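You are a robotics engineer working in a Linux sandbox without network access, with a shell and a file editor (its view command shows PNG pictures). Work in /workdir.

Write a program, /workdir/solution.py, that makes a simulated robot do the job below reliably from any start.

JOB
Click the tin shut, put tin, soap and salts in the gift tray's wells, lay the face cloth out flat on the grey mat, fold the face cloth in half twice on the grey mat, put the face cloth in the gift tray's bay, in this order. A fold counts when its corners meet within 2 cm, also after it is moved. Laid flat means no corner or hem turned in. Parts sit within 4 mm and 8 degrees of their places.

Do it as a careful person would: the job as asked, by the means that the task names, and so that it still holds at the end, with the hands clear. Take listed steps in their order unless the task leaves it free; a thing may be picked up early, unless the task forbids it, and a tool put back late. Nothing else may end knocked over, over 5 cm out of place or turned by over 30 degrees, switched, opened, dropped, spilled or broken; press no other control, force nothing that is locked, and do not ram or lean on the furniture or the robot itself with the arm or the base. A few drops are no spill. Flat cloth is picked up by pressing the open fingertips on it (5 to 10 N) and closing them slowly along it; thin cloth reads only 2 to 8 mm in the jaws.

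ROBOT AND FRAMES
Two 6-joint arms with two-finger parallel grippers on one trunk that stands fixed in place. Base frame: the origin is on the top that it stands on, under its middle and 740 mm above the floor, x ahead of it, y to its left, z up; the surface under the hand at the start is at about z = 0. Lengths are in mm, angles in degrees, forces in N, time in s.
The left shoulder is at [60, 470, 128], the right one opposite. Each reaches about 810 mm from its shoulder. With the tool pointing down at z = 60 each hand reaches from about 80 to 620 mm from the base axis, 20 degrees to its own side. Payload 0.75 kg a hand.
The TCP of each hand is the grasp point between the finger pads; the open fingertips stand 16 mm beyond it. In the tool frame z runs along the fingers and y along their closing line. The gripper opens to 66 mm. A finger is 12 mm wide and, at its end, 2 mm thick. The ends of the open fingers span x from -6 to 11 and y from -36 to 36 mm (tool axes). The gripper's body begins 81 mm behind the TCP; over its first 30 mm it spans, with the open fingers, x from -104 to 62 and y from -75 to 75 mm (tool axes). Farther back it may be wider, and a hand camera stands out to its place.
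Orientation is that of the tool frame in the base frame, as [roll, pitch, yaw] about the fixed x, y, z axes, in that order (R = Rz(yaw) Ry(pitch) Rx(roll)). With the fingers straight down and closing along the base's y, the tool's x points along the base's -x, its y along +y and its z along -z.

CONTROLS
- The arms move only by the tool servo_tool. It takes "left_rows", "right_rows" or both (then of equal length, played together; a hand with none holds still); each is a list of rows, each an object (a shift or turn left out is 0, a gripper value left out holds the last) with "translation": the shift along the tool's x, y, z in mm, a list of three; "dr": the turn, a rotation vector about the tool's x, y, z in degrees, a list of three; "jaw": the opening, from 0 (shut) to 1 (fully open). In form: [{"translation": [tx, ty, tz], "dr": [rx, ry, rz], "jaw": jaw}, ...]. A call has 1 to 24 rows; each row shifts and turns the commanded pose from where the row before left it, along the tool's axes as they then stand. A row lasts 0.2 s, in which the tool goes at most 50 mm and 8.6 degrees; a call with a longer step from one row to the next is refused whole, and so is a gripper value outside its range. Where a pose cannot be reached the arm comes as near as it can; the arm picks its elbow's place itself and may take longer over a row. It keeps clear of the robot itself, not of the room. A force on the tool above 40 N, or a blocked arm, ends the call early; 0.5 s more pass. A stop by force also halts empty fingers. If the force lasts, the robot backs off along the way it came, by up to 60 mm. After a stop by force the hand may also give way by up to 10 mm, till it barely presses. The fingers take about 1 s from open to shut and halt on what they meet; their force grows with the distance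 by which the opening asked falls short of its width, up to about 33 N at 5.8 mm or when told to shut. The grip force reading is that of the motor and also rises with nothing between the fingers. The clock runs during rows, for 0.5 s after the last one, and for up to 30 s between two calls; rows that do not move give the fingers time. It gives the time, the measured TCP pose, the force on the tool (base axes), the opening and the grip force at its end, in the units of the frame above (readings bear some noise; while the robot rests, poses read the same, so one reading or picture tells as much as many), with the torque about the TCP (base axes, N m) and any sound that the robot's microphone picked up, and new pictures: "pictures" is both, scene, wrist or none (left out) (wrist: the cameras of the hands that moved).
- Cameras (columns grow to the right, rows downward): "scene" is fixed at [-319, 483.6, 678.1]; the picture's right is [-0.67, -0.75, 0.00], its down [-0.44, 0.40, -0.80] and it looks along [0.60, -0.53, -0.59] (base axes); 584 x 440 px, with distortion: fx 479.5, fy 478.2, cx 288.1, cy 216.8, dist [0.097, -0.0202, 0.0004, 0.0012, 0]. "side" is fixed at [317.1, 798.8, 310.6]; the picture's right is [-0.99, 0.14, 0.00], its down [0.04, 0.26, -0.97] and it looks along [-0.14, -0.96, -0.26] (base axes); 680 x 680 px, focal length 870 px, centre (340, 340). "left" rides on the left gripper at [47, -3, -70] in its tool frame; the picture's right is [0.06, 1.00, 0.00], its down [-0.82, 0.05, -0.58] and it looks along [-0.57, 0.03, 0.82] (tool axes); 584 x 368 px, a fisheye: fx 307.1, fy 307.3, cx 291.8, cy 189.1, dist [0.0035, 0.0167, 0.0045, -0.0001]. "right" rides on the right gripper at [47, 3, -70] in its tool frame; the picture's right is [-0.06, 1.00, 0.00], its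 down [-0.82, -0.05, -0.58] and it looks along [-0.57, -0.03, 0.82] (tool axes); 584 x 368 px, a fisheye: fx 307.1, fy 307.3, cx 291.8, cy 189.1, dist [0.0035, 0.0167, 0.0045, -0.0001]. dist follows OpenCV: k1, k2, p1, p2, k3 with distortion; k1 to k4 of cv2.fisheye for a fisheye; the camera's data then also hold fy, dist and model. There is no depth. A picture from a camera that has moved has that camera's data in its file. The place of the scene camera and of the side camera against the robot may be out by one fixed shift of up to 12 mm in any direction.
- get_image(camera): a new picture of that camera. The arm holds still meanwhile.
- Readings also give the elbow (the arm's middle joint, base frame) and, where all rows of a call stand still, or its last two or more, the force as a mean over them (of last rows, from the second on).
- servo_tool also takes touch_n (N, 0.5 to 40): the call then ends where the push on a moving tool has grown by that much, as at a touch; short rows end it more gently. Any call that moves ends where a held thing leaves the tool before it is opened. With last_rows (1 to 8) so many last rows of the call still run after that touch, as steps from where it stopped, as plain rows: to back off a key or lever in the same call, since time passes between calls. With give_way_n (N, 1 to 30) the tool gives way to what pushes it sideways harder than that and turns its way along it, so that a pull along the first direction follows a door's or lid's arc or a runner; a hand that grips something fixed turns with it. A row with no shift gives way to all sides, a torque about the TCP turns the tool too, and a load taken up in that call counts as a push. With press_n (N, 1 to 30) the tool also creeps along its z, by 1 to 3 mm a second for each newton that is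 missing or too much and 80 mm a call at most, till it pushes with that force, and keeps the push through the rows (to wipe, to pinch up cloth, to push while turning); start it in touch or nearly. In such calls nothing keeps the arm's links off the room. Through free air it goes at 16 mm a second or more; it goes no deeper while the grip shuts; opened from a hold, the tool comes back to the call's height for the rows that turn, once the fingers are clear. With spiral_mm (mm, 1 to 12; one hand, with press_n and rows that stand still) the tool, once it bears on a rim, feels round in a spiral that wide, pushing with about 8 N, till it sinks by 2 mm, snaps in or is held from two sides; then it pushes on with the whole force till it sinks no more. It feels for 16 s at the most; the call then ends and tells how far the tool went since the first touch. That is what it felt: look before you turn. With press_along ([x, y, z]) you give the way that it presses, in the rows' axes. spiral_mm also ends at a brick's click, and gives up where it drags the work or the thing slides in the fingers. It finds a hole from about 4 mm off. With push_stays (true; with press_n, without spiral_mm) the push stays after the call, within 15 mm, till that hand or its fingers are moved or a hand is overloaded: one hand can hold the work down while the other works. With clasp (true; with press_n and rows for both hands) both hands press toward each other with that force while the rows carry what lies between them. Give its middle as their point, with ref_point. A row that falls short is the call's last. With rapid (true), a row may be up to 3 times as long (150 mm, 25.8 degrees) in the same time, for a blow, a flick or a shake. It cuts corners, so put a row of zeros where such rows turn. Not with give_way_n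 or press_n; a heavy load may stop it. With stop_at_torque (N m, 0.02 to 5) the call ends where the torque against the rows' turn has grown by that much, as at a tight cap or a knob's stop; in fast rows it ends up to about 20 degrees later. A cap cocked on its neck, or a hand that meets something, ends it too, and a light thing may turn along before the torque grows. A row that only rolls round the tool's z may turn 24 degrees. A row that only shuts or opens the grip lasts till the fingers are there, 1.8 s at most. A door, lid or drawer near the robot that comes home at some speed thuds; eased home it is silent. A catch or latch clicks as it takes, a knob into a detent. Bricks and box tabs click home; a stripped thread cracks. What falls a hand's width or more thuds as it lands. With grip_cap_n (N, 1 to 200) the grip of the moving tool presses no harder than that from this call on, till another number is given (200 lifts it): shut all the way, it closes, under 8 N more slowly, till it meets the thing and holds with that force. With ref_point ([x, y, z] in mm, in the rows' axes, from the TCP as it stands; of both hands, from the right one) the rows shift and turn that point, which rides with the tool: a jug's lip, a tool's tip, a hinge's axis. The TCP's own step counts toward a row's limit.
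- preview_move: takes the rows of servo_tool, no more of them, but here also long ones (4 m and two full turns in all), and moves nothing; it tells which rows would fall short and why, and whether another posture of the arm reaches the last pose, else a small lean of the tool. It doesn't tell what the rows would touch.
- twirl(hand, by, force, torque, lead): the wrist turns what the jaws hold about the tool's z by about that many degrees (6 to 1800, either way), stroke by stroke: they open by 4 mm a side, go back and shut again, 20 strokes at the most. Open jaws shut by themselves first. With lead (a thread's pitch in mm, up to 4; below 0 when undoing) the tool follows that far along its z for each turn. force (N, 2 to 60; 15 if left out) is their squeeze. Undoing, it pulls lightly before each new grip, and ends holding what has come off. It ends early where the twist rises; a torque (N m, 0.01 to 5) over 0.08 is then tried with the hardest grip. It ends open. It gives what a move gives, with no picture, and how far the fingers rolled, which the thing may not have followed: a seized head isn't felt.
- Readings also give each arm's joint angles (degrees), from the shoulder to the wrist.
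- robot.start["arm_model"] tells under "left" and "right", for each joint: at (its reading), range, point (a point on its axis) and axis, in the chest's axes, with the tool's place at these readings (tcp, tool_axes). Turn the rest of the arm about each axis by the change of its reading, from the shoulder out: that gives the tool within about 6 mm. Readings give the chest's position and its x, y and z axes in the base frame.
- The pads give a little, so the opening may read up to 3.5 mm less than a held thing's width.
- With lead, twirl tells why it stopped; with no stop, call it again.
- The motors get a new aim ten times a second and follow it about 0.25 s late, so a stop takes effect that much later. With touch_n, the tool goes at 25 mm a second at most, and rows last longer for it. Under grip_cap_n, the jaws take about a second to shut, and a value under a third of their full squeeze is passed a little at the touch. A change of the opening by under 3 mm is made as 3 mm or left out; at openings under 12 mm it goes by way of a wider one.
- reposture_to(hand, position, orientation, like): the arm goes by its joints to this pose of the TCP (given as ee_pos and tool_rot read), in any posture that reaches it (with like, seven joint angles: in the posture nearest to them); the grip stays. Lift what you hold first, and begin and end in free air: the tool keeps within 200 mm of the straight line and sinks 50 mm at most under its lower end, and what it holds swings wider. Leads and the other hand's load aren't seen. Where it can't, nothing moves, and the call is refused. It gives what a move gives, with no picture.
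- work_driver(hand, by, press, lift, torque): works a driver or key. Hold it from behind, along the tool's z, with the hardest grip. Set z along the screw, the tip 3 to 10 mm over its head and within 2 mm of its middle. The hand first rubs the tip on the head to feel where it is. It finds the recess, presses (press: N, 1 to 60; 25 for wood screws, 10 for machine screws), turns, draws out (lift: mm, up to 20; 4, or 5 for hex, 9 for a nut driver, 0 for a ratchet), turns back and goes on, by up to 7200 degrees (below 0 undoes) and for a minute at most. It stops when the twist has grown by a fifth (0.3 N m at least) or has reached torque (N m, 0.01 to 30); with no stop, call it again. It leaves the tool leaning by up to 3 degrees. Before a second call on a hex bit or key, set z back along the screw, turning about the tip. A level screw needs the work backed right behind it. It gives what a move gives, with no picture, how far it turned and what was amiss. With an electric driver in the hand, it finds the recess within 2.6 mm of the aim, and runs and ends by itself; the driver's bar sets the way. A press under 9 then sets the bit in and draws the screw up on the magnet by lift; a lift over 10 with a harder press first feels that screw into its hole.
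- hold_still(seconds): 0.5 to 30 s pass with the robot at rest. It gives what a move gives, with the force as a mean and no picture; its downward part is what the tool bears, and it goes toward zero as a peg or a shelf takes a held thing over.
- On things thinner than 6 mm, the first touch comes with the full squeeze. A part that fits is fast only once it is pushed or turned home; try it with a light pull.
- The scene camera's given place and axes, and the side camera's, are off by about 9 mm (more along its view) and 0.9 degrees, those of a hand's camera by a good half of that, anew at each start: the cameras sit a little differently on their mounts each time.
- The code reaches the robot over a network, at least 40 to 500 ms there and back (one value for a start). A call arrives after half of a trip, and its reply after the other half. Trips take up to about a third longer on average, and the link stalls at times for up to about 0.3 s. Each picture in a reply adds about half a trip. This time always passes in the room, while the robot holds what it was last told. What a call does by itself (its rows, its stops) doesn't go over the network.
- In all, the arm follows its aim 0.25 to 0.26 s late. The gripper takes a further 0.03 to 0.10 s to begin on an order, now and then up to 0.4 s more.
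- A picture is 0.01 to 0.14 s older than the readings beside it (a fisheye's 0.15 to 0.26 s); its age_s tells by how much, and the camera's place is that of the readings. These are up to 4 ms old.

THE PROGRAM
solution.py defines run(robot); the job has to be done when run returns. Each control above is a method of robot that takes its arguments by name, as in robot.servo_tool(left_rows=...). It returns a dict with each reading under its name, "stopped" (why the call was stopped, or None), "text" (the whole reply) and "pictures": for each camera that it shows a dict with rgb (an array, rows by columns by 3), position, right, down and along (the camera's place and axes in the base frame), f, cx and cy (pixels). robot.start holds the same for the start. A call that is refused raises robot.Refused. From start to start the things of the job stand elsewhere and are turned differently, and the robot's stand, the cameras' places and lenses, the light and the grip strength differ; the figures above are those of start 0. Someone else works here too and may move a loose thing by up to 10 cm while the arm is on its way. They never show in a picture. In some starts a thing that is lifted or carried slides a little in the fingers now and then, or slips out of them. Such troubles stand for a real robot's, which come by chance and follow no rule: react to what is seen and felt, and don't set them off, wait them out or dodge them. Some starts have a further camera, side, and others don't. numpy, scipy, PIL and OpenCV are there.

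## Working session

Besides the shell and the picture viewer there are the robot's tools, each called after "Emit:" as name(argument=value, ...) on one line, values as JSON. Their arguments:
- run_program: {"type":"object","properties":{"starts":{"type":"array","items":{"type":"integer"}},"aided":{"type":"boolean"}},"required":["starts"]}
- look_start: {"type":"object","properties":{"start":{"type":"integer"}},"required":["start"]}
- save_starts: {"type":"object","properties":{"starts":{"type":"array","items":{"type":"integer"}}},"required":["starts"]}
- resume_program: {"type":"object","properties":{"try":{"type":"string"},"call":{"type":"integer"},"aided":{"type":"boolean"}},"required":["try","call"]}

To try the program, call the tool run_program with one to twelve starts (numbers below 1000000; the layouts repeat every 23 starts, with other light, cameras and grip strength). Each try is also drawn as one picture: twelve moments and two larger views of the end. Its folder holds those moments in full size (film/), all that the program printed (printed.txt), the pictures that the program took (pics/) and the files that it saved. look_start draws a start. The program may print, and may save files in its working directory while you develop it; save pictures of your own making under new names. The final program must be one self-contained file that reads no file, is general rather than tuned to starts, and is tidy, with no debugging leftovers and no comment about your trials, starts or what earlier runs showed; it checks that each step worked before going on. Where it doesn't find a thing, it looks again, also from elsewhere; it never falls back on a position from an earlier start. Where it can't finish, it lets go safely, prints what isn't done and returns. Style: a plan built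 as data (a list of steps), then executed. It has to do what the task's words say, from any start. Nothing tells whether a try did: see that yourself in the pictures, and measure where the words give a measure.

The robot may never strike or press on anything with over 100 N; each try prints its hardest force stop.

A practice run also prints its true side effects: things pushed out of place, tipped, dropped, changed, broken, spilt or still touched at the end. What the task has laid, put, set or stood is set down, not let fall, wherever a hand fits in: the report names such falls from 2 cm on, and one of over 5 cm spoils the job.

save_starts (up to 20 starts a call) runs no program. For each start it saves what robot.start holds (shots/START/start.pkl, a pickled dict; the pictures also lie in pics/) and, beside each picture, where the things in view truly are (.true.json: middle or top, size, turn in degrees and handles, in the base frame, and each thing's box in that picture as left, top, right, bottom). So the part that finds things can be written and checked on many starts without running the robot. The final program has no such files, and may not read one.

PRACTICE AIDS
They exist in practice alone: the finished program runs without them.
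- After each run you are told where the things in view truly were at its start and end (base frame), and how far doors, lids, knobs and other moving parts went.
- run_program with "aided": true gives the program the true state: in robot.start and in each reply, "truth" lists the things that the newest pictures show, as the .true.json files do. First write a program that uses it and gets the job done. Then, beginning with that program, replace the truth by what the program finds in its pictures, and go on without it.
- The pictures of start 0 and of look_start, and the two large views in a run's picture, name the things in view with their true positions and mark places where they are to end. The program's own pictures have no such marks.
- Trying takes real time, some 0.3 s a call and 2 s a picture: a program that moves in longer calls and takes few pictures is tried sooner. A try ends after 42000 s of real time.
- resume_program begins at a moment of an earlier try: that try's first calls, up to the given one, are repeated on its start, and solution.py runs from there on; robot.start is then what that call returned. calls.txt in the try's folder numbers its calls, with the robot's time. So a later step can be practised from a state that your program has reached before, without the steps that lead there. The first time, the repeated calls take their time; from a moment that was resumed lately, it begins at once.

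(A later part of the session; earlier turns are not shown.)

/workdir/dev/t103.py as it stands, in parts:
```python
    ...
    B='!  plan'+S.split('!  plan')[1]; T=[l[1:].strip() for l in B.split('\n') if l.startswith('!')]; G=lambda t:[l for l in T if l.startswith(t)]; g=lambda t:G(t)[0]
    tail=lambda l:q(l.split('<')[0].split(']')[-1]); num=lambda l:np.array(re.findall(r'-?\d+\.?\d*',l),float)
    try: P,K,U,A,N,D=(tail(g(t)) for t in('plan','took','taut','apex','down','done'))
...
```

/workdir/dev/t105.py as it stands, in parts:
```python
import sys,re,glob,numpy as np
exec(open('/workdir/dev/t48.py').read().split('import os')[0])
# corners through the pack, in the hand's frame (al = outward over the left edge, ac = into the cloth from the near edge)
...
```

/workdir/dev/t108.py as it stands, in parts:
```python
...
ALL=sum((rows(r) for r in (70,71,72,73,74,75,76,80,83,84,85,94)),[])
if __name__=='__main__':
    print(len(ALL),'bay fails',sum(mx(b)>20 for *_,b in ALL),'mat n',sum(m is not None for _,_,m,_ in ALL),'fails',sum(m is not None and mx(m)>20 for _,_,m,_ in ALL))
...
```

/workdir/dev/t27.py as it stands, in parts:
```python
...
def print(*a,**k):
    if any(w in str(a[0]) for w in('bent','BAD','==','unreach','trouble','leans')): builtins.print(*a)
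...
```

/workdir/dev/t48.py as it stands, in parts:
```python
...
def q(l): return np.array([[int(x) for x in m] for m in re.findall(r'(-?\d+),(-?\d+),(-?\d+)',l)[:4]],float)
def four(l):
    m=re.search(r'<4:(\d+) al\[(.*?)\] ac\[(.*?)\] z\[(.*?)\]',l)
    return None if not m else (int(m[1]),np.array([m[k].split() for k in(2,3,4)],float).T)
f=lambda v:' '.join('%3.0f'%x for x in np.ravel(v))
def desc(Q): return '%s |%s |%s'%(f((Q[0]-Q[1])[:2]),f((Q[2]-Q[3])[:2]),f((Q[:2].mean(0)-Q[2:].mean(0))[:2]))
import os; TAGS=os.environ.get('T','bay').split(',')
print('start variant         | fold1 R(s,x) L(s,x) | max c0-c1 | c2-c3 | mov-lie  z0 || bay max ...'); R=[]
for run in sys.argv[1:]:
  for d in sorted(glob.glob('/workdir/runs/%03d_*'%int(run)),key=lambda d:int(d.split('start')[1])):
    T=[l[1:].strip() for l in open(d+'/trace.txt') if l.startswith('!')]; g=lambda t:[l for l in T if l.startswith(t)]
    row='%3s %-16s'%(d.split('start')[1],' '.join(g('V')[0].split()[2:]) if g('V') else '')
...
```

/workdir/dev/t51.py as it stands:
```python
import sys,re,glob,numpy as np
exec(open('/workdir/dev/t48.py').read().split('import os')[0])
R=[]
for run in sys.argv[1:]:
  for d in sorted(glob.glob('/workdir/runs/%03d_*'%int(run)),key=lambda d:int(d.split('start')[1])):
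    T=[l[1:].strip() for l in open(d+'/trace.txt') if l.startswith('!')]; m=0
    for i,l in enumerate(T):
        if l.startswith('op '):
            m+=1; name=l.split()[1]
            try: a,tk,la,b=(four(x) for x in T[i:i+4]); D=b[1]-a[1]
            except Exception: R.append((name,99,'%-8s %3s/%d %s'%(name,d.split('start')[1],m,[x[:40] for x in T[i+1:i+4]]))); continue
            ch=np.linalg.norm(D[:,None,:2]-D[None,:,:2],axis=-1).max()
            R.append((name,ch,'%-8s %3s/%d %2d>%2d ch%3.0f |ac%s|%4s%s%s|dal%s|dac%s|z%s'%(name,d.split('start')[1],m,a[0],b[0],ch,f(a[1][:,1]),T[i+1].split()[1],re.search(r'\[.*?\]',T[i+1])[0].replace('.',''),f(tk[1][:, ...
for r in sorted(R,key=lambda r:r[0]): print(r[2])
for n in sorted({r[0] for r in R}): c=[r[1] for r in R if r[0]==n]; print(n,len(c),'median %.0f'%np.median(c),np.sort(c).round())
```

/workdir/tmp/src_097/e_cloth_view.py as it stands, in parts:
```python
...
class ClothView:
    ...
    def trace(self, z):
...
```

```bash
cd /workdir && cat dev/w.py | head -40; cat > dev/t118.py <<'E'
import sys,re,glob,numpy as np
exec(open('/workdir/dev/t48.py').read().split('import os')[0])
def nums(s): return [float(x) for x in re.findall(r'-?\d+\.?\d*',s)]
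def rows(runs):
  for r in runs:
    for d in sorted(glob.glob('/workdir/runs/%03d_*'%r)):
        T=[l[1:].strip() for l in open(d+'/trace.txt') if l.startswith('!')]; g=lambda t:[l for l in T if l.startswith(t)]
        try:
            st=g('stack')[-1]; br=re.findall(r'\[(.*?)\]',st); grip=nums(br[0]); seen=nums(br[1]); Q=q(st[st.rindex(']'):])
            i=max(k for k,l in enumerate(T) if l.startswith('stack')); U=T[i:]; h=lambda t:[l for l in U if l.startswith(t)][0]
            tk=h('took'); gap=nums(tk)[0]; sh=nums(re.findall(r'\[(.*?)\]',tk)[0]); TK=four(tk)[1]
            hg=h('hang'); HG=four(hg)[1]; br=re.findall(r'\[(.*?)\]',hg); p0,p1=nums(br[-2]),nums(br[-1])
            la=h('laid'); LA=four(la)[1]; m,B=four(h('bay'))
        except Exception as e: continue
        yield dict(run=r,s=int(d.split('start')[1]),grip=np.array(grip),seen=seen,Q=Q,gap=gap,sh=np.array(sh),TK=TK,HG=HG,hgap=nums(hg)[0],lgap=nums(la)[0],LA=LA,B=B,m=m,p0=np.array(p0),p1=np.array(p1))
R=list(rows([70,71,74,76,83,84,94]))
if __name__=='__main__':
  for r in sorted(R,key=lambda r:(r['B'][3]-r['B'][1:3].mean(0)-r['Q'][3]+r['Q'][1:3].mean(0))[1]):
    Q,B=r['Q'],r['B']; d=(B-B[1:3].mean(0))-(Q-Q[1:3].mean(0))
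    print('%2d %3d m%2d|Q%s|d0%s d12%s d3%s|gap %4.1f %4.1f %4.1f|sh%s|z%s|hz%s|lz%s|g%s spin%4.0f ln%s'%(r['run'],r['s'],r['m'],f(Q[:,:2]),f(d[0,:2]),f((d[1]-d[2])[:2]),f(d[3,:2]),r['gap'],r['hgap'],r['lgap'],f(r['sh']),f(r['TK'][:,2]),f(r['HG'][:,2]-r['HG'][3,2])[:-4],f(r['LA'][:,2]),f(r['grip'][3:]),r['p1'][3]-r['grip'][3],f(r['p1'][4:]-r['p0'][4:])))
E
python3 dev/t118.py
```

```text
def trueC(F):
    t=corners_now(F.world.rig); return np.array(t['own_corners'],float) if t else np.zeros((4,3))
def uv(F,way,o=None):
    C=trueC(F); Q=(C[:,:2]-(C[:,:2].mean(0) if o is None else o))@np.array([way,-across(way)]).T
    print('   true',C.astype(int).tolist(),'way',np.round(way,4).tolist(),'o',None if o is None else np.round(o,1).tolist())
    return ' '.join('%d,%d,%d'%(round(a),round(b),round(z)) for (a,b),z in zip(Q,C[:,2]))
def variant():
    import fcntl
    with open('/workdir/tmp/count.txt','a+') as f:
        fcntl.flock(f,fcntl.LOCK_EX); f.seek(0); n=len(f.read()); f.write('x')
    return n
74 380 m28|Q-17  22 -12  -1   1  14  -8  16|d0  2   2 d12  5  -5 d3 -4  -2|gap 11.6 10.0 10.0|sh  9  -4  10|z 24  28  22  16|hz  7  11   6|lz 37  41  35  28|g-88  13  -0 spin  12 ln  0   0
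94 607 m14|Q-16   9  -3   1  -2   9  -6   4|d0  1  -6 d12  2  -2 d3 -7  -1|gap 12.5 10.9 10.9|sh  8  -5   9|z 47  32  26  18|hz 29  15   9|lz 60  43  39  30|g-89  13  -4 spin  44 ln  0   0
70 268 m21|Q-11  12   3   7   1  12 -11  -1|d0  5  -4 d12  2  -1 d3 -3  -0|gap 14.5  9.9  9.8|sh  6  -4  10|z 38  39  24  23|hz  9   6  -9|lz 54  54  39  40|g-91  13  -1 spin -41 ln  0   0
70 271 m16|Q -9   7   0   1   4   8  -1  -2|d0  4   4 d12  3  -1 d3 -6  -0|gap 14.3 11.8 11.5|sh  6  -4  10|z 47  47  36  17|hz 28  23  11|lz 61  60  48  31|g-92  13  -0 spin   4 ln  0   0
94 603 m22|Q-13  12  -4  11   1  18  -9   4|d0  4   6 d12  1  -1 d3 -6  -0|gap 12.5 11.1 11.1|sh 10  -4  12|z 47  42  30  16|hz 30  27  13|lz 61  57  44  30|g-90  13  -4 spin  14 ln  0   0
74 386 m16|Q-16   4   4   4   3   8  -1  -2|d0  6  -2 d12  0  -4 d3 -7   0|gap 12.0 10.6 10.6|sh  9  -5  11|z 46  45  33  16|hz 31  30  17|lz 61  60  47  30|g-92  13  -4 spin   4 ln  0   0
83 468 m15|Q-17   0   0   1  -1   1  -5  -2|d0  4   0 d12  3  -2 d3 -2   0|gap 11.9 11.3 11.1|sh  8  -5   9|z 47  34  16  10|hz 38  25   7|lz 62  50  31  24|g-92  13  -5 spin -45 ln  0   0
70 270 m22|Q -7  10   2   6   3  14  -6   0|d0  2  -6 d12  1  -5 d3 -8   0|gap 11.8 10.9 10.6|sh  7  -5   8|z 46  44  31  13|hz 28  21   9|lz 60  57  41  29|g-91  13  -4 spin -42 ln  0   0
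70 280 m21|Q-13  14   1  15  -2  16  -7   4|d0  2  -2 d12  1  -2 d3-10   1|gap 13.4 10.6 10.6|sh  5 -13   7|z 40  38  28   5|hz 30  27  16|lz 57  57  42  17|g-90  13  -0 spin   4 ln  0   0
76 413 m16|Q-17  24   2  16   1  14  -6   8|d0  5  -2 d12  0  -1 d3 -4   2|gap 12.2 10.6 10.6|sh  7  -6  11|z 34  38  34   9|hz 25  29  26|lz 46  51  47  20|g-89  13  -4 spin  35 ln  0   0
94 602 m16|Q-17  12  -1  13 -11  11 -13   5|d0  4  -2 d12 -1  -4 d3 -4   2|gap 16.7 14.3 10.9|sh  6 -10   7|z 47  41  18  14|hz 32  26   4|lz 62  55  31  30|g-94  13  -1 spin  10 ln  0   0
70 272 m19|Q-12   6   0   3   1  10  -5  -1|d0  6   4 d12 -1  -3 d3-10   2|gap 14.0 10.4  8.6|sh  7  -5   9|z 47  30  23  11|hz 35  11   0|lz 59  33  24  24|g-94  13  -1 spin  26 ln  0   0
71 278 m17|Q-13   5   3   1  -5   4  -9   0|d0  7   4 d12  4   5 d3 -3   2|gap 13.1 11.2 11.0|sh 11  -5  10|z 49  25  18  13|hz 34  10   4|lz 63  35  32  28|g-94  13  -6 spin  38 ln  0   0
71 290 m17|Q-11  11   0   4   3  13  -4   7|d0  0  -8 d12  1  -3 d3 -2   2|gap 15.4 14.0 13.4|sh  5  -4  10|z 48  32  28  13|hz 37  20  15|lz 62  48  43  20|g-90  13  -4 spin -33 ln  0   0
74 382 m19|Q-16  20   1  15   2  13  -3   3|d0  5   0 d12  0   5 d3-10   2|gap 11.0  9.0  9.0|sh  9  -4  10|z 33  34  31  13|hz 20  21  19|lz 47  48  45  26|g-97  13  -2 spin -25 ln  0   0
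83 491 m13|Q-16   2   0  -1  -3   2  -7  -4|d0  3   0 d12 -2  -1 d3 -6   2|gap 12.7 11.6 10.8|sh  7  -5   8|z 48  44  21  16|hz 32  27   5|lz 63  59  44  32|g-93  13  -5 spin -44 ln  0   0
71 292 m17|Q-13   3   0   3  -6   2 -10  -3|d0  0   0 d12  3  -4 d3 -6   3|gap 13.1 12.2 12.0|sh  6  -4   8|z 48  28  16  12|hz 36  16   3|lz 63  44  31  28|g-94  13  -5 spin  -6 ln  0   0
83 479 m17|Q-13   5   0   1   0   7  -7  -1|d0  4  -3 d12  2  -4 d3 -8   3|gap 13.3 12.4  9.3|sh  7  -7  10|z 48  29  23  13|hz 34  15   7|lz 61  36  30  27|g-93  13  -5 spin  25 ln  0   0
70 277 m18|Q-16  17  -1  14 -10  13 -16   8|d0  1  -2 d12  0   1 d3 -2   4|gap 11.2 10.8  9.3|sh 10  -4   8|z 43  46  40  21|hz 19  17  14|lz 59  62  56  37|g-91  13  -1 spin   1 ln -3  -1
74 368 m22|Q-23  14  -1   8  -1   9  -5  -3|d0  9  -2 d12  4   1 d3-15   4|gap 12.2  9.2  8.2|sh  8  -5  10|z 35  34  24  18|hz 16  18   5|lz 51  52  39  26|g-90  13  -4 spin -31 ln  0   0
76 404 m17|Q-10   8   1   1   0   8  -6  -1|d0  4   2 d12  0  -3 d3 -9   4|gap 11.2 10.8 10.6|sh  7  -5   9|z 47  48  34  17|hz 30  31  18|lz 61  62  45  30|g-90  13  -4 spin  40 ln  0   0
76 405 m 9|Q-11   8  -5   3   0   9  -9   1|d0  2   2 d12  5   3 d3  0   4|gap 12.4 10.8 10.5|sh  9 -11  11|z 49  46  35   4|hz 45  43  31|lz 64  62  50  19|g-97  12  -5 spin -27 ln  0   0
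83 502 m22|Q-20  29   1  12   0   6  -9   1|d0  4  -6 d12  0  -3 d3-12   4|gap 10.6  9.0  9.0|sh  6 -10  11|z 23  36  33  20|hz  4  18  15|lz 36  49  46  25|g-90  13  -4 spin  25 ln  0   0
84 617 m16|Q-14  12  -9  -1   0   9  -7   2|d0  2   0 d12  3  -5 d3 -6   4|gap 11.5  9.3  9.3|sh 12  -3  11|z 35  43  31  24|hz 10  18   7|lz 48  56  44  37|g-90  13  -4 spin  22 ln -2  -3
94 550 m16|Q-13   5   2   3   1   7  -1   1|d0  0  -6 d12  2  -5 d3 -5   4|gap 11.2 10.3 10.3|sh  6  -6  10|z 49  44  24  16|hz 33  26   8|lz 63  59  39  30|g-90  13  -4 spin   8 ln  0   0
70 281 m22|Q-23  28   0  16   0  15  -7   4|d0  8   1 d12 -1   2 d3 -4   4|gap 12.8 11.2 10.9|sh  9  -3  12|z 32  41  34  16|hz 16  24  16|lz 48  59  51  33|g-89  13  -0 spin  16 ln  0   0
74 390 m15|Q-12  17   1   9   0  11  -7   7|d0  5   1 d12  0  -2 d3 -6   4|gap 12.7 10.8 10.3|sh  8  -5  10|z 45  46  15  12|hz 35  38   2|lz 58  60  23  23|g-87  13  -7 spin  33 ln  0   0
84 594 m17|Q-14   6   0   1   0   7  -7  -2|d0  6   2 d12  1  -3 d3-10   4|gap 14.6 13.7  8.5|sh  6  -9   9|z 48  27  17  12|hz 36  15   4|lz 62  33  27  27|g-92  13  -5 spin  25 ln  0   0
71 284 m14|Q-13   6  -1   0   1   6  -5  -4|d0  0  -6 d12  2   0 d3 -3   5|gap 11.2 10.4 10.4|sh  9  -6  10|z 47  46  34  11|hz 37  35  23|lz 61  59  45  24|g-91  13  -4 spin  44 ln  0   0
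74 389 m13|Q -9  14   3   8   2   9  -4   2|d0  3   3 d12  0   0 d3 -6   5|gap 12.0 11.1 10.9|sh  6  -6  12|z 37  41  33  19|hz 17  21  14|lz 49  53  46  31|g-93  13  -5 spin  12 ln  0   0
76 406 m18|Q-12   7  -3   0   6  12  -1   2|d0  4  -2 d12  1  -4 d3 -4   5|gap 11.9 10.5 10.2|sh  9  -5  11|z 49  48  34  29|hz 19  19   4|lz 63  62  47  43|g-91  13  -4 spin  46 ln  0   0
83 503 m18|Q -9   4   5  -2   4   3  -3  -7|d0  7   0 d12  4   2 d3 -8   6|gap 14.0 12.8 11.5|sh  8  -7   7|z 46  27  18  12|hz 34  14   5|lz 60  42  35  26|g-93  13  -1 spin   7 ln  0   0
94 606 m13|Q-14   6  -1   5  -7   4 -13  -4|d0 -1  -5 d12 -2  -4 d3  0   6|gap 10.8 10.6 10.4|sh 12  -4   9|z 43  44  33  22|hz 21  23  11|lz 57  59  47  36|g-92  13  -5 spin -45 ln  0   0
83 483 m15|Q-20   4  -6   0  -7   5 -13  -5|d0  2   2 d12 -3  -4 d3 -6   7|gap  9.6  8.4  8.4|sh  9 -11   9|z 46  45  32   7|hz 39  39  25|lz 61  61  48  22|g-91  13  -4 spin -30 ln  0   0
83 484 m 9|Q -9  21  -3  15  -1  17  -8   8|d0 -1   0 d12  2   2 d3 -2   7|gap 10.8 10.0  9.6|sh 12 -10  10|z 40  42  17   3|hz 36  38  13|lz 57  59  34  20|g-93  13  -5 spin   1 ln  0   0
74 371 m14|Q-12   7   0   1  -2   1  -6  -7|d0  6   0 d12  4   1 d3 -6   8|gap 11.7 11.0 10.3|sh 12 -13   9|z 42  40  26  12|hz 28  29  14|lz 54  53  39  24|g-109  12  -4 spin  13 ln  0   0
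94 601 m18|Q-16   2 -12  -8   0   7  -8  -2|d0  2   0 d12  1   1 d3 -4   8|gap 11.1  9.7  9.7|sh 12  -9   9|z 45  23  26  19|hz 25   3   7|lz 59  37  41  34|g-88  13   0 spin  -7 ln  0   0
70 282 m17|Q-10  23   1  17  -3  18 -12   6|d0  7   0 d12  0   2 d3 -3   8|gap 12.2 10.3 10.3|sh  9  -5   7|z 35  38  28  18|hz 13  13   5|lz 49  52  42  32|g-90  13  -1 spin  11 ln  0   0
74 375 m19|Q-15  16  -2  12  -3  13  -9   4|d0  6  -2 d12  6  -4 d3 -9   8|gap 10.8  8.9  8.9|sh  7  -5  10|z 37  30  22  10|hz 27  17  10|lz 50  40  34  23|g-90  13  -8 spin   5 ln  0   0
74 379 m15|Q-13  10   1   7   1   6  -3  -2|d0  2   4 d12  0  -2 d3 -4   8|gap 12.6 11.7 11.2|sh 11  -5   9|z 38  40  35  11|hz 27  30  24|lz 55  58  52  27|g-90  13  -8 spin -39 ln  0   0
76 412 m17|Q-11  18  -5   3   1  11  -6   4|d0  5   0 d12  2  -4 d3  0   8|gap 13.7 10.6 10.7|sh  8  -4  11|z 34  44  33  24|hz  8  19   8|lz 49  59  48  40|g-91  13  -4 spin  10 ln  0   0
84 573 m16|Q-15   7   1   1   2   7  -5   0|d0  6  -3 d12  1  -6 d3 -6   8|gap 11.7 10.4 10.4|sh  5  -5   9|z 46  33  29  16|hz 31  19  11|lz 60  48  41  29|g-90  13  -0 spin  10 ln  0   0
94 605 m19|Q-17  13  -3   9  -5  12  -9   3|d0  4   3 d12  5   4 d3-10   8|gap 14.1  9.1  9.1|sh 11  -8   9|z 42  27  14   4|hz 38  22   6|lz 58  41  25  19|g-91  13  -4 spin   6 ln  0   0
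74 385 m13|Q-12   5  -1   0   3   8  -5  -1|d0  4  -4 d12  1  -3 d3 -0   8|gap 13.3 11.9 11.5|sh  9  -6   8|z 48  22  16  13|hz 35   9   3|lz 66  40  33  30|g-91  13  -8 spin -43 ln  0   0
83 514 m18|Q-15  -1  -1  -1  -6   4 -11  -4|d0  4   0 d12  5   1 d3 -6   8|gap 11.9  9.0  8.7|sh  6  -4   9|z 48  45  29  19|hz 28  23  10|lz 63  59  45  34|g-92  13  -1 spin  47 ln  0   0
70 261 m16|Q-13   9   0   5  -4   4  -9  -4|d0  2   5 d12  2  -2 d3 -4   9|gap 11.9 10.3  8.8|sh  6  -5   9|z 38  40  36  21|hz 15  12   9|lz 55  57  52  36|g-88  13   0 spin  41 ln  0   0
76 403 m19|Q-10   8   0   3   1   5  -8  -5|d0  6  -4 d12  1  -6 d3-10   9|gap  9.8  9.0  8.6|sh  5  -5   8|z 45  44  31  14|hz 31  31  19|lz 59  57  44  28|g-107  12  -4 spin  33 ln  0   0
94 527 m23|Q-13  12 -10   4   2  18  -7   9|d0 -0  -4 d12 -1  -4 d3 -2   9|gap 10.2  9.4  9.3|sh  9  -4  10|z 45  24  27  20|hz 24   3   6|lz 58  38  41  34|g-88  13  -4 spin   7 ln  0   0
71 300 m19|Q-12  18  -6  11  -2  22 -13   8|d0  2  -1 d12  1  -2 d3 -8  10|gap 13.2 11.8 11.8|sh  6  -6   9|z 42  35  26  14|hz 28  21  12|lz 56  49  41  28|g-92  13  -5 spin   1 ln  0   0
76 410 m16|Q-14  10  -2   0   1   8  -8   2|d0  4  -6 d12  1  -1 d3 -4  10|gap 15.9 14.7 14.4|sh  7 -10  10|z 45  23  15   9|hz 39  18   7|lz 59  36  21  14|g-92  13  -5 spin  25 ln  0   0
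94 502 m14|Q -9   7  -3  -1   1   8  -3   1|d0  4   6 d12  1   1 d3 -8  10|gap 10.1  9.2  9.0|sh 13  -5  10|z 44  24  18  10|hz 33  14   6|lz 56  37  29  23|g-91  13  -4 spin  23 ln  0   0
71 279 m16|Q-12  -2   1  -3   1  -1  -5  -8|d0  4   2 d12  2  -2 d3 -8  11|gap 14.8 12.0 11.6|sh  7  -8   8|z 47  31  18   9|hz 38  23   5|lz 62  47  29  24|g-89  13  -4 spin  -6 ln  0   0
71 305 m19|Q-11   6   0   7   0  12  -9   3|d0  4  -3 d12  5  -2 d3 -6  11|gap 11.5  8.8  8.8|sh 11 -11   8|z 50  33  18   8|hz 41  25   9|lz 64  51  32  23|g 83  13  -1 spin -75 ln  0   0
71 287 m12|Q -7  13   3   8   2  13  -6  -2|d0  0  -6 d12  1  -3 d3 -2  12|gap 14.4  9.9  9.2|sh  8  -5   8|z 37  40  27   3|hz 32  34  22|lz 54  55  43  23|g-90  13  -4 spin -38 ln  0   0
71 295 m15|Q-13  15   1   9  -3   5  -9  -2|d0  0  -2 d12  0  -3 d3 -5  12|gap 10.5  8.8  8.8|sh  7  -6  11|z 34  36  33   6|hz 27  29  26|lz 46  48  45  19|g-93  13  -5 spin  26 ln  1  -3
83 445 m19|Q-11  12  -1   7  -1  11  -8  -1|d0  4   2 d12  5  -1 d3-10  12|gap 10.5  9.0  8.8|sh 13 -12  10|z 35  38  32   4|hz 31  34  28|lz 50  53  46  18|g-91  13  -5 spin  42 ln  0   0
84 525 m18|Q-13   8   0   1  -1   5  -7  -3|d0  4   5 d12  1   0 d3 -8  12|gap 10.8  9.2  8.7|sh  9  -5  10|z 46  47  21  15|hz 30  31   5|lz 58  59  32  27|g-92  13  -5 spin  25 ln  0   0
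71 286 m18|Q-12   8   0   6   1  15  -9   3|d0  4   0 d12  1   1 d3 -6  12|gap 14.4 13.7 13.3|sh  8  -4   8|z 49  24  17  11|hz 38  13   5|lz 65  41  32  28|g-92  13  -5 spin  -4 ln  0   0
94 703 m17|Q -8  16   2   9   1   9  -8  -1|d0  5   8 d12  0  -1 d3 -3  12|gap 10.9  8.8  9.1|sh  8  -4  10|z 37  40  30  19|hz 18  21  11|lz 51  54  43  33|g-93  13  -5 spin  43 ln  0   0
94 706 m17|Q-11   5  -3   4   1   7  -5  -3|d0  2   0 d12  7   1 d3-10  12|gap 11.2  9.9 10.2|sh 10 -10   9|z 44  43  14  10|hz 34  32   4|lz 59  57  24  22|g-93  13  -5 spin  -8 ln  0   0
74 372 m19|Q-17  10  -3   9   1  12  -3   3|d0  3  -7 d12  2  -6 d3 -5  13|gap 10.9  9.9 10.2|sh  8 -13   7|z 46  44  32   5|hz 41  39  30|lz 60  58  48  15|g-89  13  -3 spin   3 ln  0   0
74 377 m17|Q-13  10   0   7  -3  10  -7   1|d0  4   3 d12  3   2 d3 -8  13|gap 13.4 10.3  8.6|sh  9  -6   9|z 45  43  18  11|hz 34  36   3|lz 58  61  28  23|g-91  13  -8 spin -30 ln  0   0
83 500 m18|Q -8  16  -5   2   1  16 -11   0|d0 -0   5 d12 -1   0 d3 -2  13|gap 15.6 13.2 13.2|sh 10  -4   8|z 37  28  31  15|hz 21  13  16|lz 51  43  46  30|g-88  13  -8 spin -43 ln  0   0
83 477 m12|Q-12  14   0  10   1   8  -5   0|d0  6   0 d12  1   1 d3 -6  14|gap  8.8  8.6  8.4|sh 12  -4   9|z 41  43  17  14|hz 27  30   4|lz 53  55  29  25|g-92  13  -8 spin -42 ln  0   0
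71 291 m15|Q-11   5   2   0   2  10  -4  -1|d0  4   1 d12 -1   2 d3 -4  14|gap 10.1  9.1  8.8|sh  9  -3  10|z 48  39  31  21|hz 27  18   9|lz 62  58  45  36|g-93  13  -5 spin  49 ln  0   0
76 407 m17|Q-21   5   0   1  -5   1  -8  -2|d0  5  -6 d12  2  -4 d3  1  14|gap 10.7  9.6  9.1|sh  6  -5   9|z 47  20  14   4|hz 43  15  10|lz 61  34  29  20|g-95  13  -5 spin  -5 ln  0   0
70 269 m16|Q-15  10   1   6  -1   7  -5  -2|d0  6   6 d12  3   3 d3 -8  14|gap  9.9  9.2  9.0|sh 12  -2   9|z 42  44  10   5|hz 35  32   2|lz 55  56  23  18|g-93  13  -1 spin  -8 ln  0   0
76 408 m17|Q -9  12   1   6   1  15 -10   0|d0  3  -6 d12  2  -1 d3 -2  14|gap 10.2  9.0  9.0|sh 10  -5   9|z 39  38  23  18|hz 21  20   5|lz 54  53  37  33|g-93  13  -5 spin -37 ln  0   0
76 414 m17|Q-13   8  -2   0  -2   7  -8  -3|d0  3  -0 d12  0  -1 d3 -6  14|gap 14.9 13.6 13.1|sh  7  -6   9|z 45  43  21  11|hz 34  32   8|lz 62  60  36  26|g-93  13  -8 spin -29 ln  0   0
84 550 m21|Q -6  24   1   3   3  12  -7   2|d0  0  -1 d12 -1  -2 d3 -2  16|gap 14.8 13.0 13.1|sh 11  -4  10|z 36  28  23  13|hz 22  14   7|lz 52  43  36  26|g-88  13  -0 spin   9 ln  0   0
70 267 m17|Q-18  23   0   8   1  11  -6   2|d0  8  -4 d12  4  -1 d3  3  16|gap 13.5 12.0  9.1|sh 12  -9  10|z 33  31  16  10|hz 23  16   1|lz 50  47  32  28|g-90  13   0 spin -32 ln  0   0
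76 409 m17|Q-14   3  -4  -2   1   7  -5  -3|d0  6  -0 d12  3  -3 d3 -0  16|gap 15.9 14.8 14.8|sh  9  -7   9|z 47  21  23  15|hz 31   6   8|lz 61  36  38  26|g-93  13  -8 spin   4 ln  0   0
94 604 m19|Q-13  11   1   9  -3  14  -8   3|d0  6  -4 d12  3  -3 d3 -6  16|gap 11.5 10.0  9.6|sh 13 -14   7|z 47  19  10   5|hz 41  12   4|lz 62  33  25  21|g-93  13  -5 spin  12 ln  0   0
70 266 m21|Q-17   6   2   3   0   3  -6  -4|d0  4  -4 d12  3  -1 d3 -8  18|gap 12.9 11.7 11.3|sh 11  -3   8|z 44  44  36  14|hz 29  23  16|lz 57  57  49  27|g-93  13  -5 spin  43 ln  0   0
84 571 m22|Q-15   8  -4   0   1  11  -6   1|d0  4 -12 d12 -1  -1 d3 -2  18|gap 11.1  9.8  9.6|sh 12  -5   9|z 46  24  22  12|hz 33  12  15|lz 59  37  41  24|g-91  13  -4 spin  23 ln  0   0
84 548 m24|Q-12   3   1  -3   0   4  -5  -5|d0  7  -5 d12  2   0 d3-10  18|gap 15.6 14.2 14.4|sh  7  -4   9|z 47  27  18  12|hz 34  14   6|lz 59  36  30  23|g-89  13  -4 spin  22 ln  0   0
84 527 m20|Q-16  19   4   7   4   7  -3   0|d0  5   0 d12  2  -1 d3 -6  20|gap  9.9  9.3  9.1|sh 10  -4  12|z 35  42  36  20|hz 15  21  16|lz 48  55  50  25|g-93  13  -0 spin  12 ln  0   0
71 304 m18|Q-12  10   1   7   2  11  -4   2|d0  6   2 d12  3   0 d3 -4  20|gap 14.0 12.6  9.1|sh 11 -10  12|z 47  41  23  12|hz 36  28  10|lz 62  57  32  27|g-91  13  -4 spin  16 ln  0   0
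76 411 m16|Q -7   6   1   0   4   3  -2  -6|d0  4   1 d12  5   2 d3 -6  20|gap 10.0  8.9  8.9|sh 15  -9   9|z 37  41  28  14|hz 23  27  14|lz 51  55  41  26|g-93  13  -5 spin   6 ln  0   0
83 480 m29|Q -6  -6   5  -6 -14  -6 -16  -6|d0  3  -1 d12  0  -6 d3  4  20|gap 10.0  8.7  8.7|sh  9  -4   8|z 50  44  14  11|hz 38  33   3|lz 63  57  28  25|g-92  13  -1 spin   7 ln  0  -3
```

```bash
cd /workdir && cat dev/e26.py | cut -c1-260; python3 dev/t51.py 64 2>&1 | tail -70 | cut -c1-170
```

```text
def op(F,name,kind='d',inset=31,depth=52,swing=13,force=6,gap=66,hang=0,low=0,pin=0,endz=13):
    hands,arm,W=F.hands,F.left,F.world; rig=hands.rig
    sq=Sheet(F.view.outline); C=trueC(F); K=np.roll(sq.corners,2-int(norm(sq.corners-C[:,:2].mean(0)).argmin()),0)
    way=unit(K[2]-K[3]+K[1]-K[0]); i,j,k={'d':(2,3,1),'b':(2,1,3),'f':(1,0,2)}[kind]; nl=K[i]; legs=unit(K[[j,k]]-nl)
    along=legs[0]; inward=across(along)*np.sign(across(along)@legs[1]); g=nl+along*inset+inward*(depth-gap/2); grip=None
    for tilt,flip in product(sorted(range(-28,29,4),key=abs),(0,180)):
        p=swung(stance(g,0,arm.facing(g,bearing(along)+flip),along*tilt),inward*swing)
        if grip is None and hands.fits(arm,p) and hands.fits(arm,shifted(p,up=60)): grip=p
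    if grip is None: raise Trouble('no grip')
    W.park(F.right); W.travel(arm,shifted(grip,up=60),jaw=gap,rest=2,pictures='wrist')
    seen=hands.close_view(arm,2.5*LAYER).corner_near(nl,legs*70); mid=sq.middle-grip[:2]-inward*15
    print('!  op',name,grip.round(),None if seen is None else (seen-nl).round(1),tell(F,way))
    if seen is not None: grip=shifted(grip,seen-nl)
    d=inward if inset>50 else unit(legs.sum(0)); k=(100 if inset>50 else 146)/165
    if pin:
        for up in (23,14): rig.go(arm,shifted(grip,up=up),speed=70,rest=0)
        rig.play({arm:[None]*7+[shifted(grip,inward*pin*s,14) for s in (.2,.4,.6,.8,1,1)]},press_n=force,press_along=unit(-tool_frame(grip)[2,:3]).tolist(),jaw=gap*np.r_[np.ones(7),.8,.6,.4,.2,0,0])
        if not hands.holds([arm]): raise Trouble('not caught')
    else: hands.pinch({arm:grip},14,force,gap)
    rig.robot.get_image(camera='left'); print('!  took',arm.gap,(arm.pose()-grip)[:3].round(),tell(F,way))
    goal=np.array([228 if kind!='f' else 215,min(-105,F.tray_edge()-95)]); end=shifted(grip,goal-mid-grip[:2],endz)
    if low:
        here=np.r_[arm.pose()[:2],grip[2:]]; back=shifted(here,-d*25)
        path=[hands.reach(arm,p) for p in (shifted(here,up=25),shifted(here,up=low),shifted(back,up=low),shifted(back,up=endz))]; hands.carry({arm:path},70)
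    else:
        up=[hands.reach(arm,shifted(grip,d*r*k,z*k)) for r,z in ((3,45),(25,110),(70,180),(90,240))]
        path=[hands.reach(arm,swung(shifted(end,d*r*k,z*k),-inward*hang*s)) for r,z,s in ((150,230,1),(150,165,1),(135,130,1),(90,85,0.7),(45,40,0.35),(16,10,0.2),(0,0,0.15))]
        hands.carry({arm:up+path},90)
    print('!  laid',arm.gap,tell(F,way))
    rig.stay([arm],5,jaw=gap); hands.rise([arm]); rig.robot.get_image(camera='left'); r=tell(F,way); print('!  free',r)
    F.find(np.array(corners_now(rig)['centre'][:2],float),3*LAYER,0.65)
    return r.startswith('<4') and int(r[3:].split()[0])<45
OPS=[('base',{}),('low',dict(low=40)),('swing22',dict(swing=22)),('force12',dict(force=12)),('pin',dict(pin=26)),('force3',dict(force=3)),('far',dict(kind='f',inset=60,depth=52,hang=0)),('inset42',dict(inset=42)),('inset21',dict(inset=21))]
def run(robot):
    W=World(Rig(robot)); steps=plan(W); n=variant(); F=steps[6].action.__self__; print('! V',n)
    try:
        for k in (0,5,6,7,8):
            if k>6: snap(F,str(k))
            steps[k].action()
        snap(F,'9')
        for m in range(5):
            name,v=OPS[(n+m*2)%len(OPS)]
            if not op(F,name,**v): break
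    except Trouble as e: print('! trouble',e)
    clear_hands(W)
ECHO=0
base     141/5 19>19 ch  8 |ac -8  -6   8   6|12.6[ 4 -2 10] 22  17  19   3|dal  5  -1  -2  -1|dac -1   2   2  -2|z 17   3   4   3
base     145/2 22>27 ch 11 |ac -5  -4   7   2|11.3[ 8 -1 10] 50  27  25   8|dal  5   0   1  -6|dac  1   0   0  -2|z 20   3   4   3
base     148/5 25>22 ch  8 |ac-12  -7  11   8|11.0[ 7 -3 11] 49  17  19  18|dal  5   1  -3  -3|dac  1  -1   0   0|z 27  10   9   8
base     149/3 31>66 ch 63 |ac-15  -4  12   7| 9.2[10 -2 10] 21  14  13   7|dal 12  13  15 -39|dac  6   4  11 -21|z  5   3   3   6
base     150/1 19>15 ch 18 |ac -2   2   3  -4| 9.8[ 7 -2 12] 50  47  30  16|dal  6   0  -1  -7|dac -6  -2   3   7|z 20  16   8   3
base     151/1 18>22 ch 10 |ac  0  -5  10  -5|11.3[11 -5 10] 49  19  31   5|dal  3   1  -1  -2|dac -5  -1   3   4|z 22  12   9   6
far      142/1 23>71 ch 70 |ac -6  -4  15  -5|10.8[ -7 -15   8] 24  11   9   5|dal  6   8  15 -29|dac-17 -17  -9  42|z 13   4   3   3
far      147/2 14>14 ch  4 |ac -5  -4   1   8|11.2[-4 -9 12] 24  14   8   3|dal  1   0   2  -2|dac  0   1   0  -1|z 21  14   8   3
far      151/4 31>22 ch 16 |ac-14 -12  14  12|12.5[-10  -9  14] 14   3   9   3|dal  4   5  -1  -8|dac  4   5  -3  -5|z 15   3   8   3
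force12  140/1 59>50 ch 20 |ac 38 -11 -10 -17|15.1[13 -6 12]  8  18  15  26|dal  2   2 -12   7|dac -6  -1   7   1|z 10  17   7  23
force12  141/2 16>17 ch  7 |ac -1  -1   4  -2|12.2[ 10 -11   9] 50  46  31   8|dal  3  -1   3  -3|dac -3  -1   4   0|z 25  14   9   3
force12  144/3 17>17 ch  8 |ac -4  -6   6   4|14.3[12 -5  7] 51  33  33   5|dal  1  -3  -1   4|dac -3  -1   2   2|z 21   9   8   3
force12  147/5 19>20 ch  7 |ac -8  -5   4  10|11.0[ 13 -14  10] 34  14  14  12|dal  2   1  -1  -3|dac  3  -1  -3  -1|z 29  14   8   7
force12  148/2 19>17 ch 10 |ac -1  -4  10  -4|12.9[ 9 -5  8] 49  30  34  18|dal  3   1  -1  -2|dac -3  -2  -2   6|z 38  22  19  15
force3   141/3 17>17 ch 10 |ac -2  -4   7  -1|14.1[ 6 -0 11] 52  27  29  10|dal  3   1  -3   0|dac -5   0   1   5|z 23   6   7   3
force3   144/4 17>19 ch  8 |ac -6  -7   7   6|12.2[ 7 -1  9] 52  18  31   7|dal  4  -1  -2  -1|dac -3  -1   3   1|z 18   3   8   3
force3   148/3 17>20 ch  9 |ac -4  -6   8   2|12.9[10 -0 10] 57  36  39  23|dal -1  -1  -1   2|dac -1   0   4  -4|z 25  16  11  11
force3   149/1 18>25 ch 16 |ac -5   1   8  -3| 9.0[ 9 -2 12] 52  43  26  24|dal -4   0   2   3|dac -4  -7   0   9|z 47  19  11   3
inset21  144/1 17>18 ch 18 |ac  1  -3   6  -5|10.1[ 9 -6  7] 48  40  29  17|dal  5   2  -2  -4|dac -6  -4   1  10|z 29  15  11   7
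inset21  147/3 14>19 ch 10 |ac -5  -3   1   7| 9.5[ 9 -1 11] 48  43  13   5|dal  6   2  -4  -4|dac -1   2   0   0|z 23   9   4   3
inset21  151/5 22>25 ch  7 |ac-10  -7  10   7|12.1[ 7 -0 10] 29  12  20  17|dal  2   0  -2   1|dac -1  -4   3   2|z 12   3   9   4
inset42  141/4 17>19 ch  5 |ac -6  -5   7   5|12.9[ 6 -3 10] 40  18  19   8|dal  2   0   0  -2|dac -3  -1   2   0|z 15   6   5   3
inset42  144/5 19>50 ch 35 |ac -9  -8   9   7|10.8[ 8 -3  9] 34  19  21  11|dal  5   6   0 -13|dac-10  -9   0  20|z  9   3   3   3
inset42  145/1 15>22 ch 18 |ac  2   0   4  -5|10.9[ 4 -2 10] 51  43  28  12|dal  6   4  -1  -8|dac -7  -1   3   5|z 18   6   5   3
inset42  148/4 20>25 ch 16 |ac -5  -6  12  -1|11.0[11 -2 10] 52  26  30  21|dal  5   3  -4  -4|dac -7   0   1   6|z 22   6  11   7
inset42  149/2 32>31 ch  8 |ac-16  -4  11   9|12.1[12 -0 10] 33  27  17   5|dal  3   1  -4  -1|dac -2   1   1  -1|z 11   7   8   3
low      141/1 18>16 ch 17 |ac  7  -1   3 -10|10.0[ 7 -1 12] 37  37  24  18|dal  1   1  -2   0|dac-10   2   2   7|z 28  16  10   3
low      144/2 18>17 ch  7 |ac -4  -8   5   7|10.5[10 -2  8] 51  33  30   7|dal  1   2  -2  -3|dac  0   2   1  -3|z 30  18  12   8
low      147/4 19>19 ch  6 |ac -7  -4   2   9|11.9[ 8 -1 11] 52  21  14   9|dal  1  -2   3  -2|dac -1  -1   2   0|z 19   8   5   3
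low      148/1 19>19 ch  3 |ac  0  -3  10  -6|11.8[11 -7  8] 45  44  30  11|dal  1   1   0   0|dac -2  -1   1   1|z 24  14  11   8
pin      138/2 17>19 ch 10 |ac -6   2   4   0| 8.8[ 24 -12  12] 52  40  26  20|dal  3  -1   2  -4|dac -5   3   0   2|z 21  13   8   3
pin      145/4 32>31 ch 13 |ac -8  -6   8   6| 8.6[ 23 -16  10] 49  11  20  17|dal -2  -1  -3   6|dac -3  -5   3   6|z 15   3   6   3
pin      147/1 17>14 ch 22 |ac  1   1   3  -6| 8.8[ 16 -10  10] 49  42  27  19|dal  5   0  -1  -3|dac -8  -3  -2  13|z 21  13   7   3
pin      150/3 23>26 ch  8 |ac-11   1   8   3| 8.6[ 22 -12  10] 48  34  18   3|dal  2  -3  -1   1|dac -5  -1   2   2|z 20  17  10   3
pin      151/3 24>31 ch 12 |ac -9  -7  10   6| 9.4[22 -8 11] 42  21  23  16|dal  1   1  -4   2|dac -6  -5   4   6|z 16   3   9   3
pin      154/2 25>18 ch 14 |ac -4   3   7  -5|12.5[ 21 -14  12] 51  37  25  13|dal  0  -1  -3   5|dac -3   0  -5   7|z 35  20  14   9
swing22  138/1 18>17 ch 10 |ac -2   4   3  -5| 8.8[ 3 -3 10] 33  22  16  16|dal  3  -1  -1  -1|dac -5   1   0   4|z 23  16  10   4
swing22  145/3 27>32 ch  7 |ac -4  -5   7   1| 9.4[ 6 -2  8] 38   8  14  11|dal  1   1   1  -3|dac -3   0   1   3|z 24   3   7   9
swing22  150/2 15>23 ch 10 |ac -7  -2   6   4| 9.2[ 4 -2 10] 43  35  19  16|dal -1   3  -1   0|dac -5   4   2  -2|z 19  17   9   4
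swing22  151/2 22>24 ch 11 |ac -5  -6  12  -1| 9.0[10 -1 11] 43  22  17  18|dal  1   0   0   0|dac -4  -1  -2   7|z 23   8   8   3
swing22  154/1 15>25 ch 21 |ac  0   1   5  -6|10.1[ 3 -2  9] 33  19  10  11|dal  9   2   0 -12|dac -4   4   3  -3|z 23  11   6   3
base 6 median 11 [ 8.  8. 10. 11. 18. 63.]
far 3 median 16 [ 4. 16. 70.]
force12 5 median 8 [ 7.  7.  8. 10. 20.]
force3 4 median 9 [ 8.  9. 10. 16.]
inset21 3 median 10 [ 7. 10. 18.]
inset42 5 median 16 [ 5.  8. 16. 18. 35.]
low 4 median 6 [ 3.  6.  7. 17.]
pin 6 median 13 [ 8. 10. 12. 13. 14. 22.]
swing22 5 median 10 [ 7. 10. 10. 11. 21.]
```

```bash
cd /workdir && cat dev/e32.py | cut -c1-260; ls sim; wc sim/*.py; python3 -c "import mujoco; print(mujoco.__version__)"
```

```text
import os
_N=[None]
_variant=variant
def variant():
    if _N[0] is None: _N[0]=_variant()
    return _N[0]
VARIANTS=[('soft',dict(cap=6)),('rev',dict(rel='press')),('pin',dict(pin=24,rel='pin',BITE=17,gap=60))]
VARY=lambda n:(VARIANTS[n%len(VARIANTS)][0],)
def pack(self):
    v=dict(cap=None,rel='base',pin=0,gap=66,lean=0,push=0,speed=90,pause=0,endz=0); v.update(VARIANTS[variant()%len(VARIANTS)][1])
    vars(self).update({k:x for k,x in v.items() if k.isupper()})
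    hands, arm, square = self.hands, self.left, self.view.sheet; rig=hands.rig; gap=v['gap']
    self.packer.find_tray()
    corner, diagonal = square.corners[2], unit(square.middle - square.corners[2])
    grip, inward = self.corner_grip(square)
    path = self.way_into_bay(grip, diagonal, square.middle - grip[:2] - inward * (15+v['pin']/2))
    self.world.park(self.right)
    self.world.travel(arm, shifted(grip, up=60), jaw=gap, rest=2, pictures="wrist")
    seen = hands.close_view(arm, 2.5 * LAYER).corner_near(corner, unit(square.corners[[1, 3]] - corner) * 70)
    print("!  stack", grip.round(), None if seen is None else (seen - corner).round(1), uv(self, across(square.ahead), seen))
    if seen is None: raise Trouble("the folded face cloth is not where it was")
    grip = shifted(grip, seen - corner); down=unit(-tool_frame(grip)[2,:3]).tolist()
    T = turn([0, 0, path[-1][3] - grip[3]])[:2, :2]; d2,i2=T@diagonal,T@inward
    if v['cap']: rig.stay([arm],1,grip_cap_n=v['cap'])
    if v['pin']:
        for up in (23,14): rig.go(arm,shifted(grip,up=up),speed=70,rest=0)
        rig.play({arm:[None]*7+[shifted(grip,inward*v['pin']*s,14) for s in (.2,.4,.6,.8,1,1)]+[None]},press_n=self.PRESS,press_along=down,jaw=gap*np.r_[np.ones(7),.8,.6,.4,.2,0,0,0])
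        grip=shifted(grip,inward*v['pin'])
    else: hands.pinch({arm: grip}, 4, 14, self.PRESS, gap)
    print("!  took", arm.gap, (arm.pose() - grip)[:3].round(), tell(self))
    hands.carry({arm: [hands.reach(arm, shifted(grip, diagonal * run, rise)) for run, rise in self.LIFTING]}, v['speed'])
    print("!  hang", arm.gap, tell(self), path[0].round(), path[-1].round())
    if v['lean']:
        for most in range(v['lean'],-1,-10):
            p=[swung(q,-d2*most*s) for q,s in zip(path,(1,1,1,.8,.5,.25,0))]
            if all(hands.fits(arm,q) for q in p): break
        print('!  lean',most); path=p
    if v['push']: path=[shifted(q,-d2*v['push']) for q in path]+path[-1:]
    self.world.travel(arm, path[0], height=212, speed=120*v['speed']/90,rest=1+v['pause'])
    hands.carry({arm: path[1:]}, v['speed'])
    print("!  laid", arm.gap, tell(self))
    if v['rel']=='press':
        rig.stay([arm],12,jaw=np.r_[np.zeros(7),22,44,66,66,66],press_n=8,press_along=down)
    elif v['rel']=='pin':
        e=arm.goal; rig.go(arm,shifted(e,up=-5),speed=50,rest=0)
        rig.play({arm:[shifted(e,-i2*24*s,-5+3*s) for s in (0,.25,.5,.75,1,1,1)]},jaw=np.r_[22,33,44,55,60,60,60])
    else: rig.stay([arm], 5, jaw=FULL_GAP)
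    hands.rise([arm])
    if v['cap']: rig.stay([arm],1,grip_cap_n=200)
    print("!  free", tell(self, T @ across(square.ahead)))
    self.find(carry(self.world.tray, raised(BAY_CENTRE, 0))[:2], BAY_FLOOR + 3 * LAYER, 0.65, arm)
    print("!  bay", tell(self, T @ across(square.ahead)), (carry(inverse(self.world.tray), raised(self.view.middle, 0))[:2] - BAY_CENTRE).round())
    if not self.lies_in_bay(): raise Trouble("the face cloth does not lie in the bay")
Folder.pack=pack
MUJOCO_LOG.TXT
a1.py
a2.py
a3.py
a4.py
rep.py
    8    34   727 sim/a1.py
    7    51   713 sim/a2.py
   22    69  1704 sim/a3.py
   16    84  1207 sim/a4.py
  144   765 11562 sim/rep.py
  197  1003 15913 total
3.10.0
```

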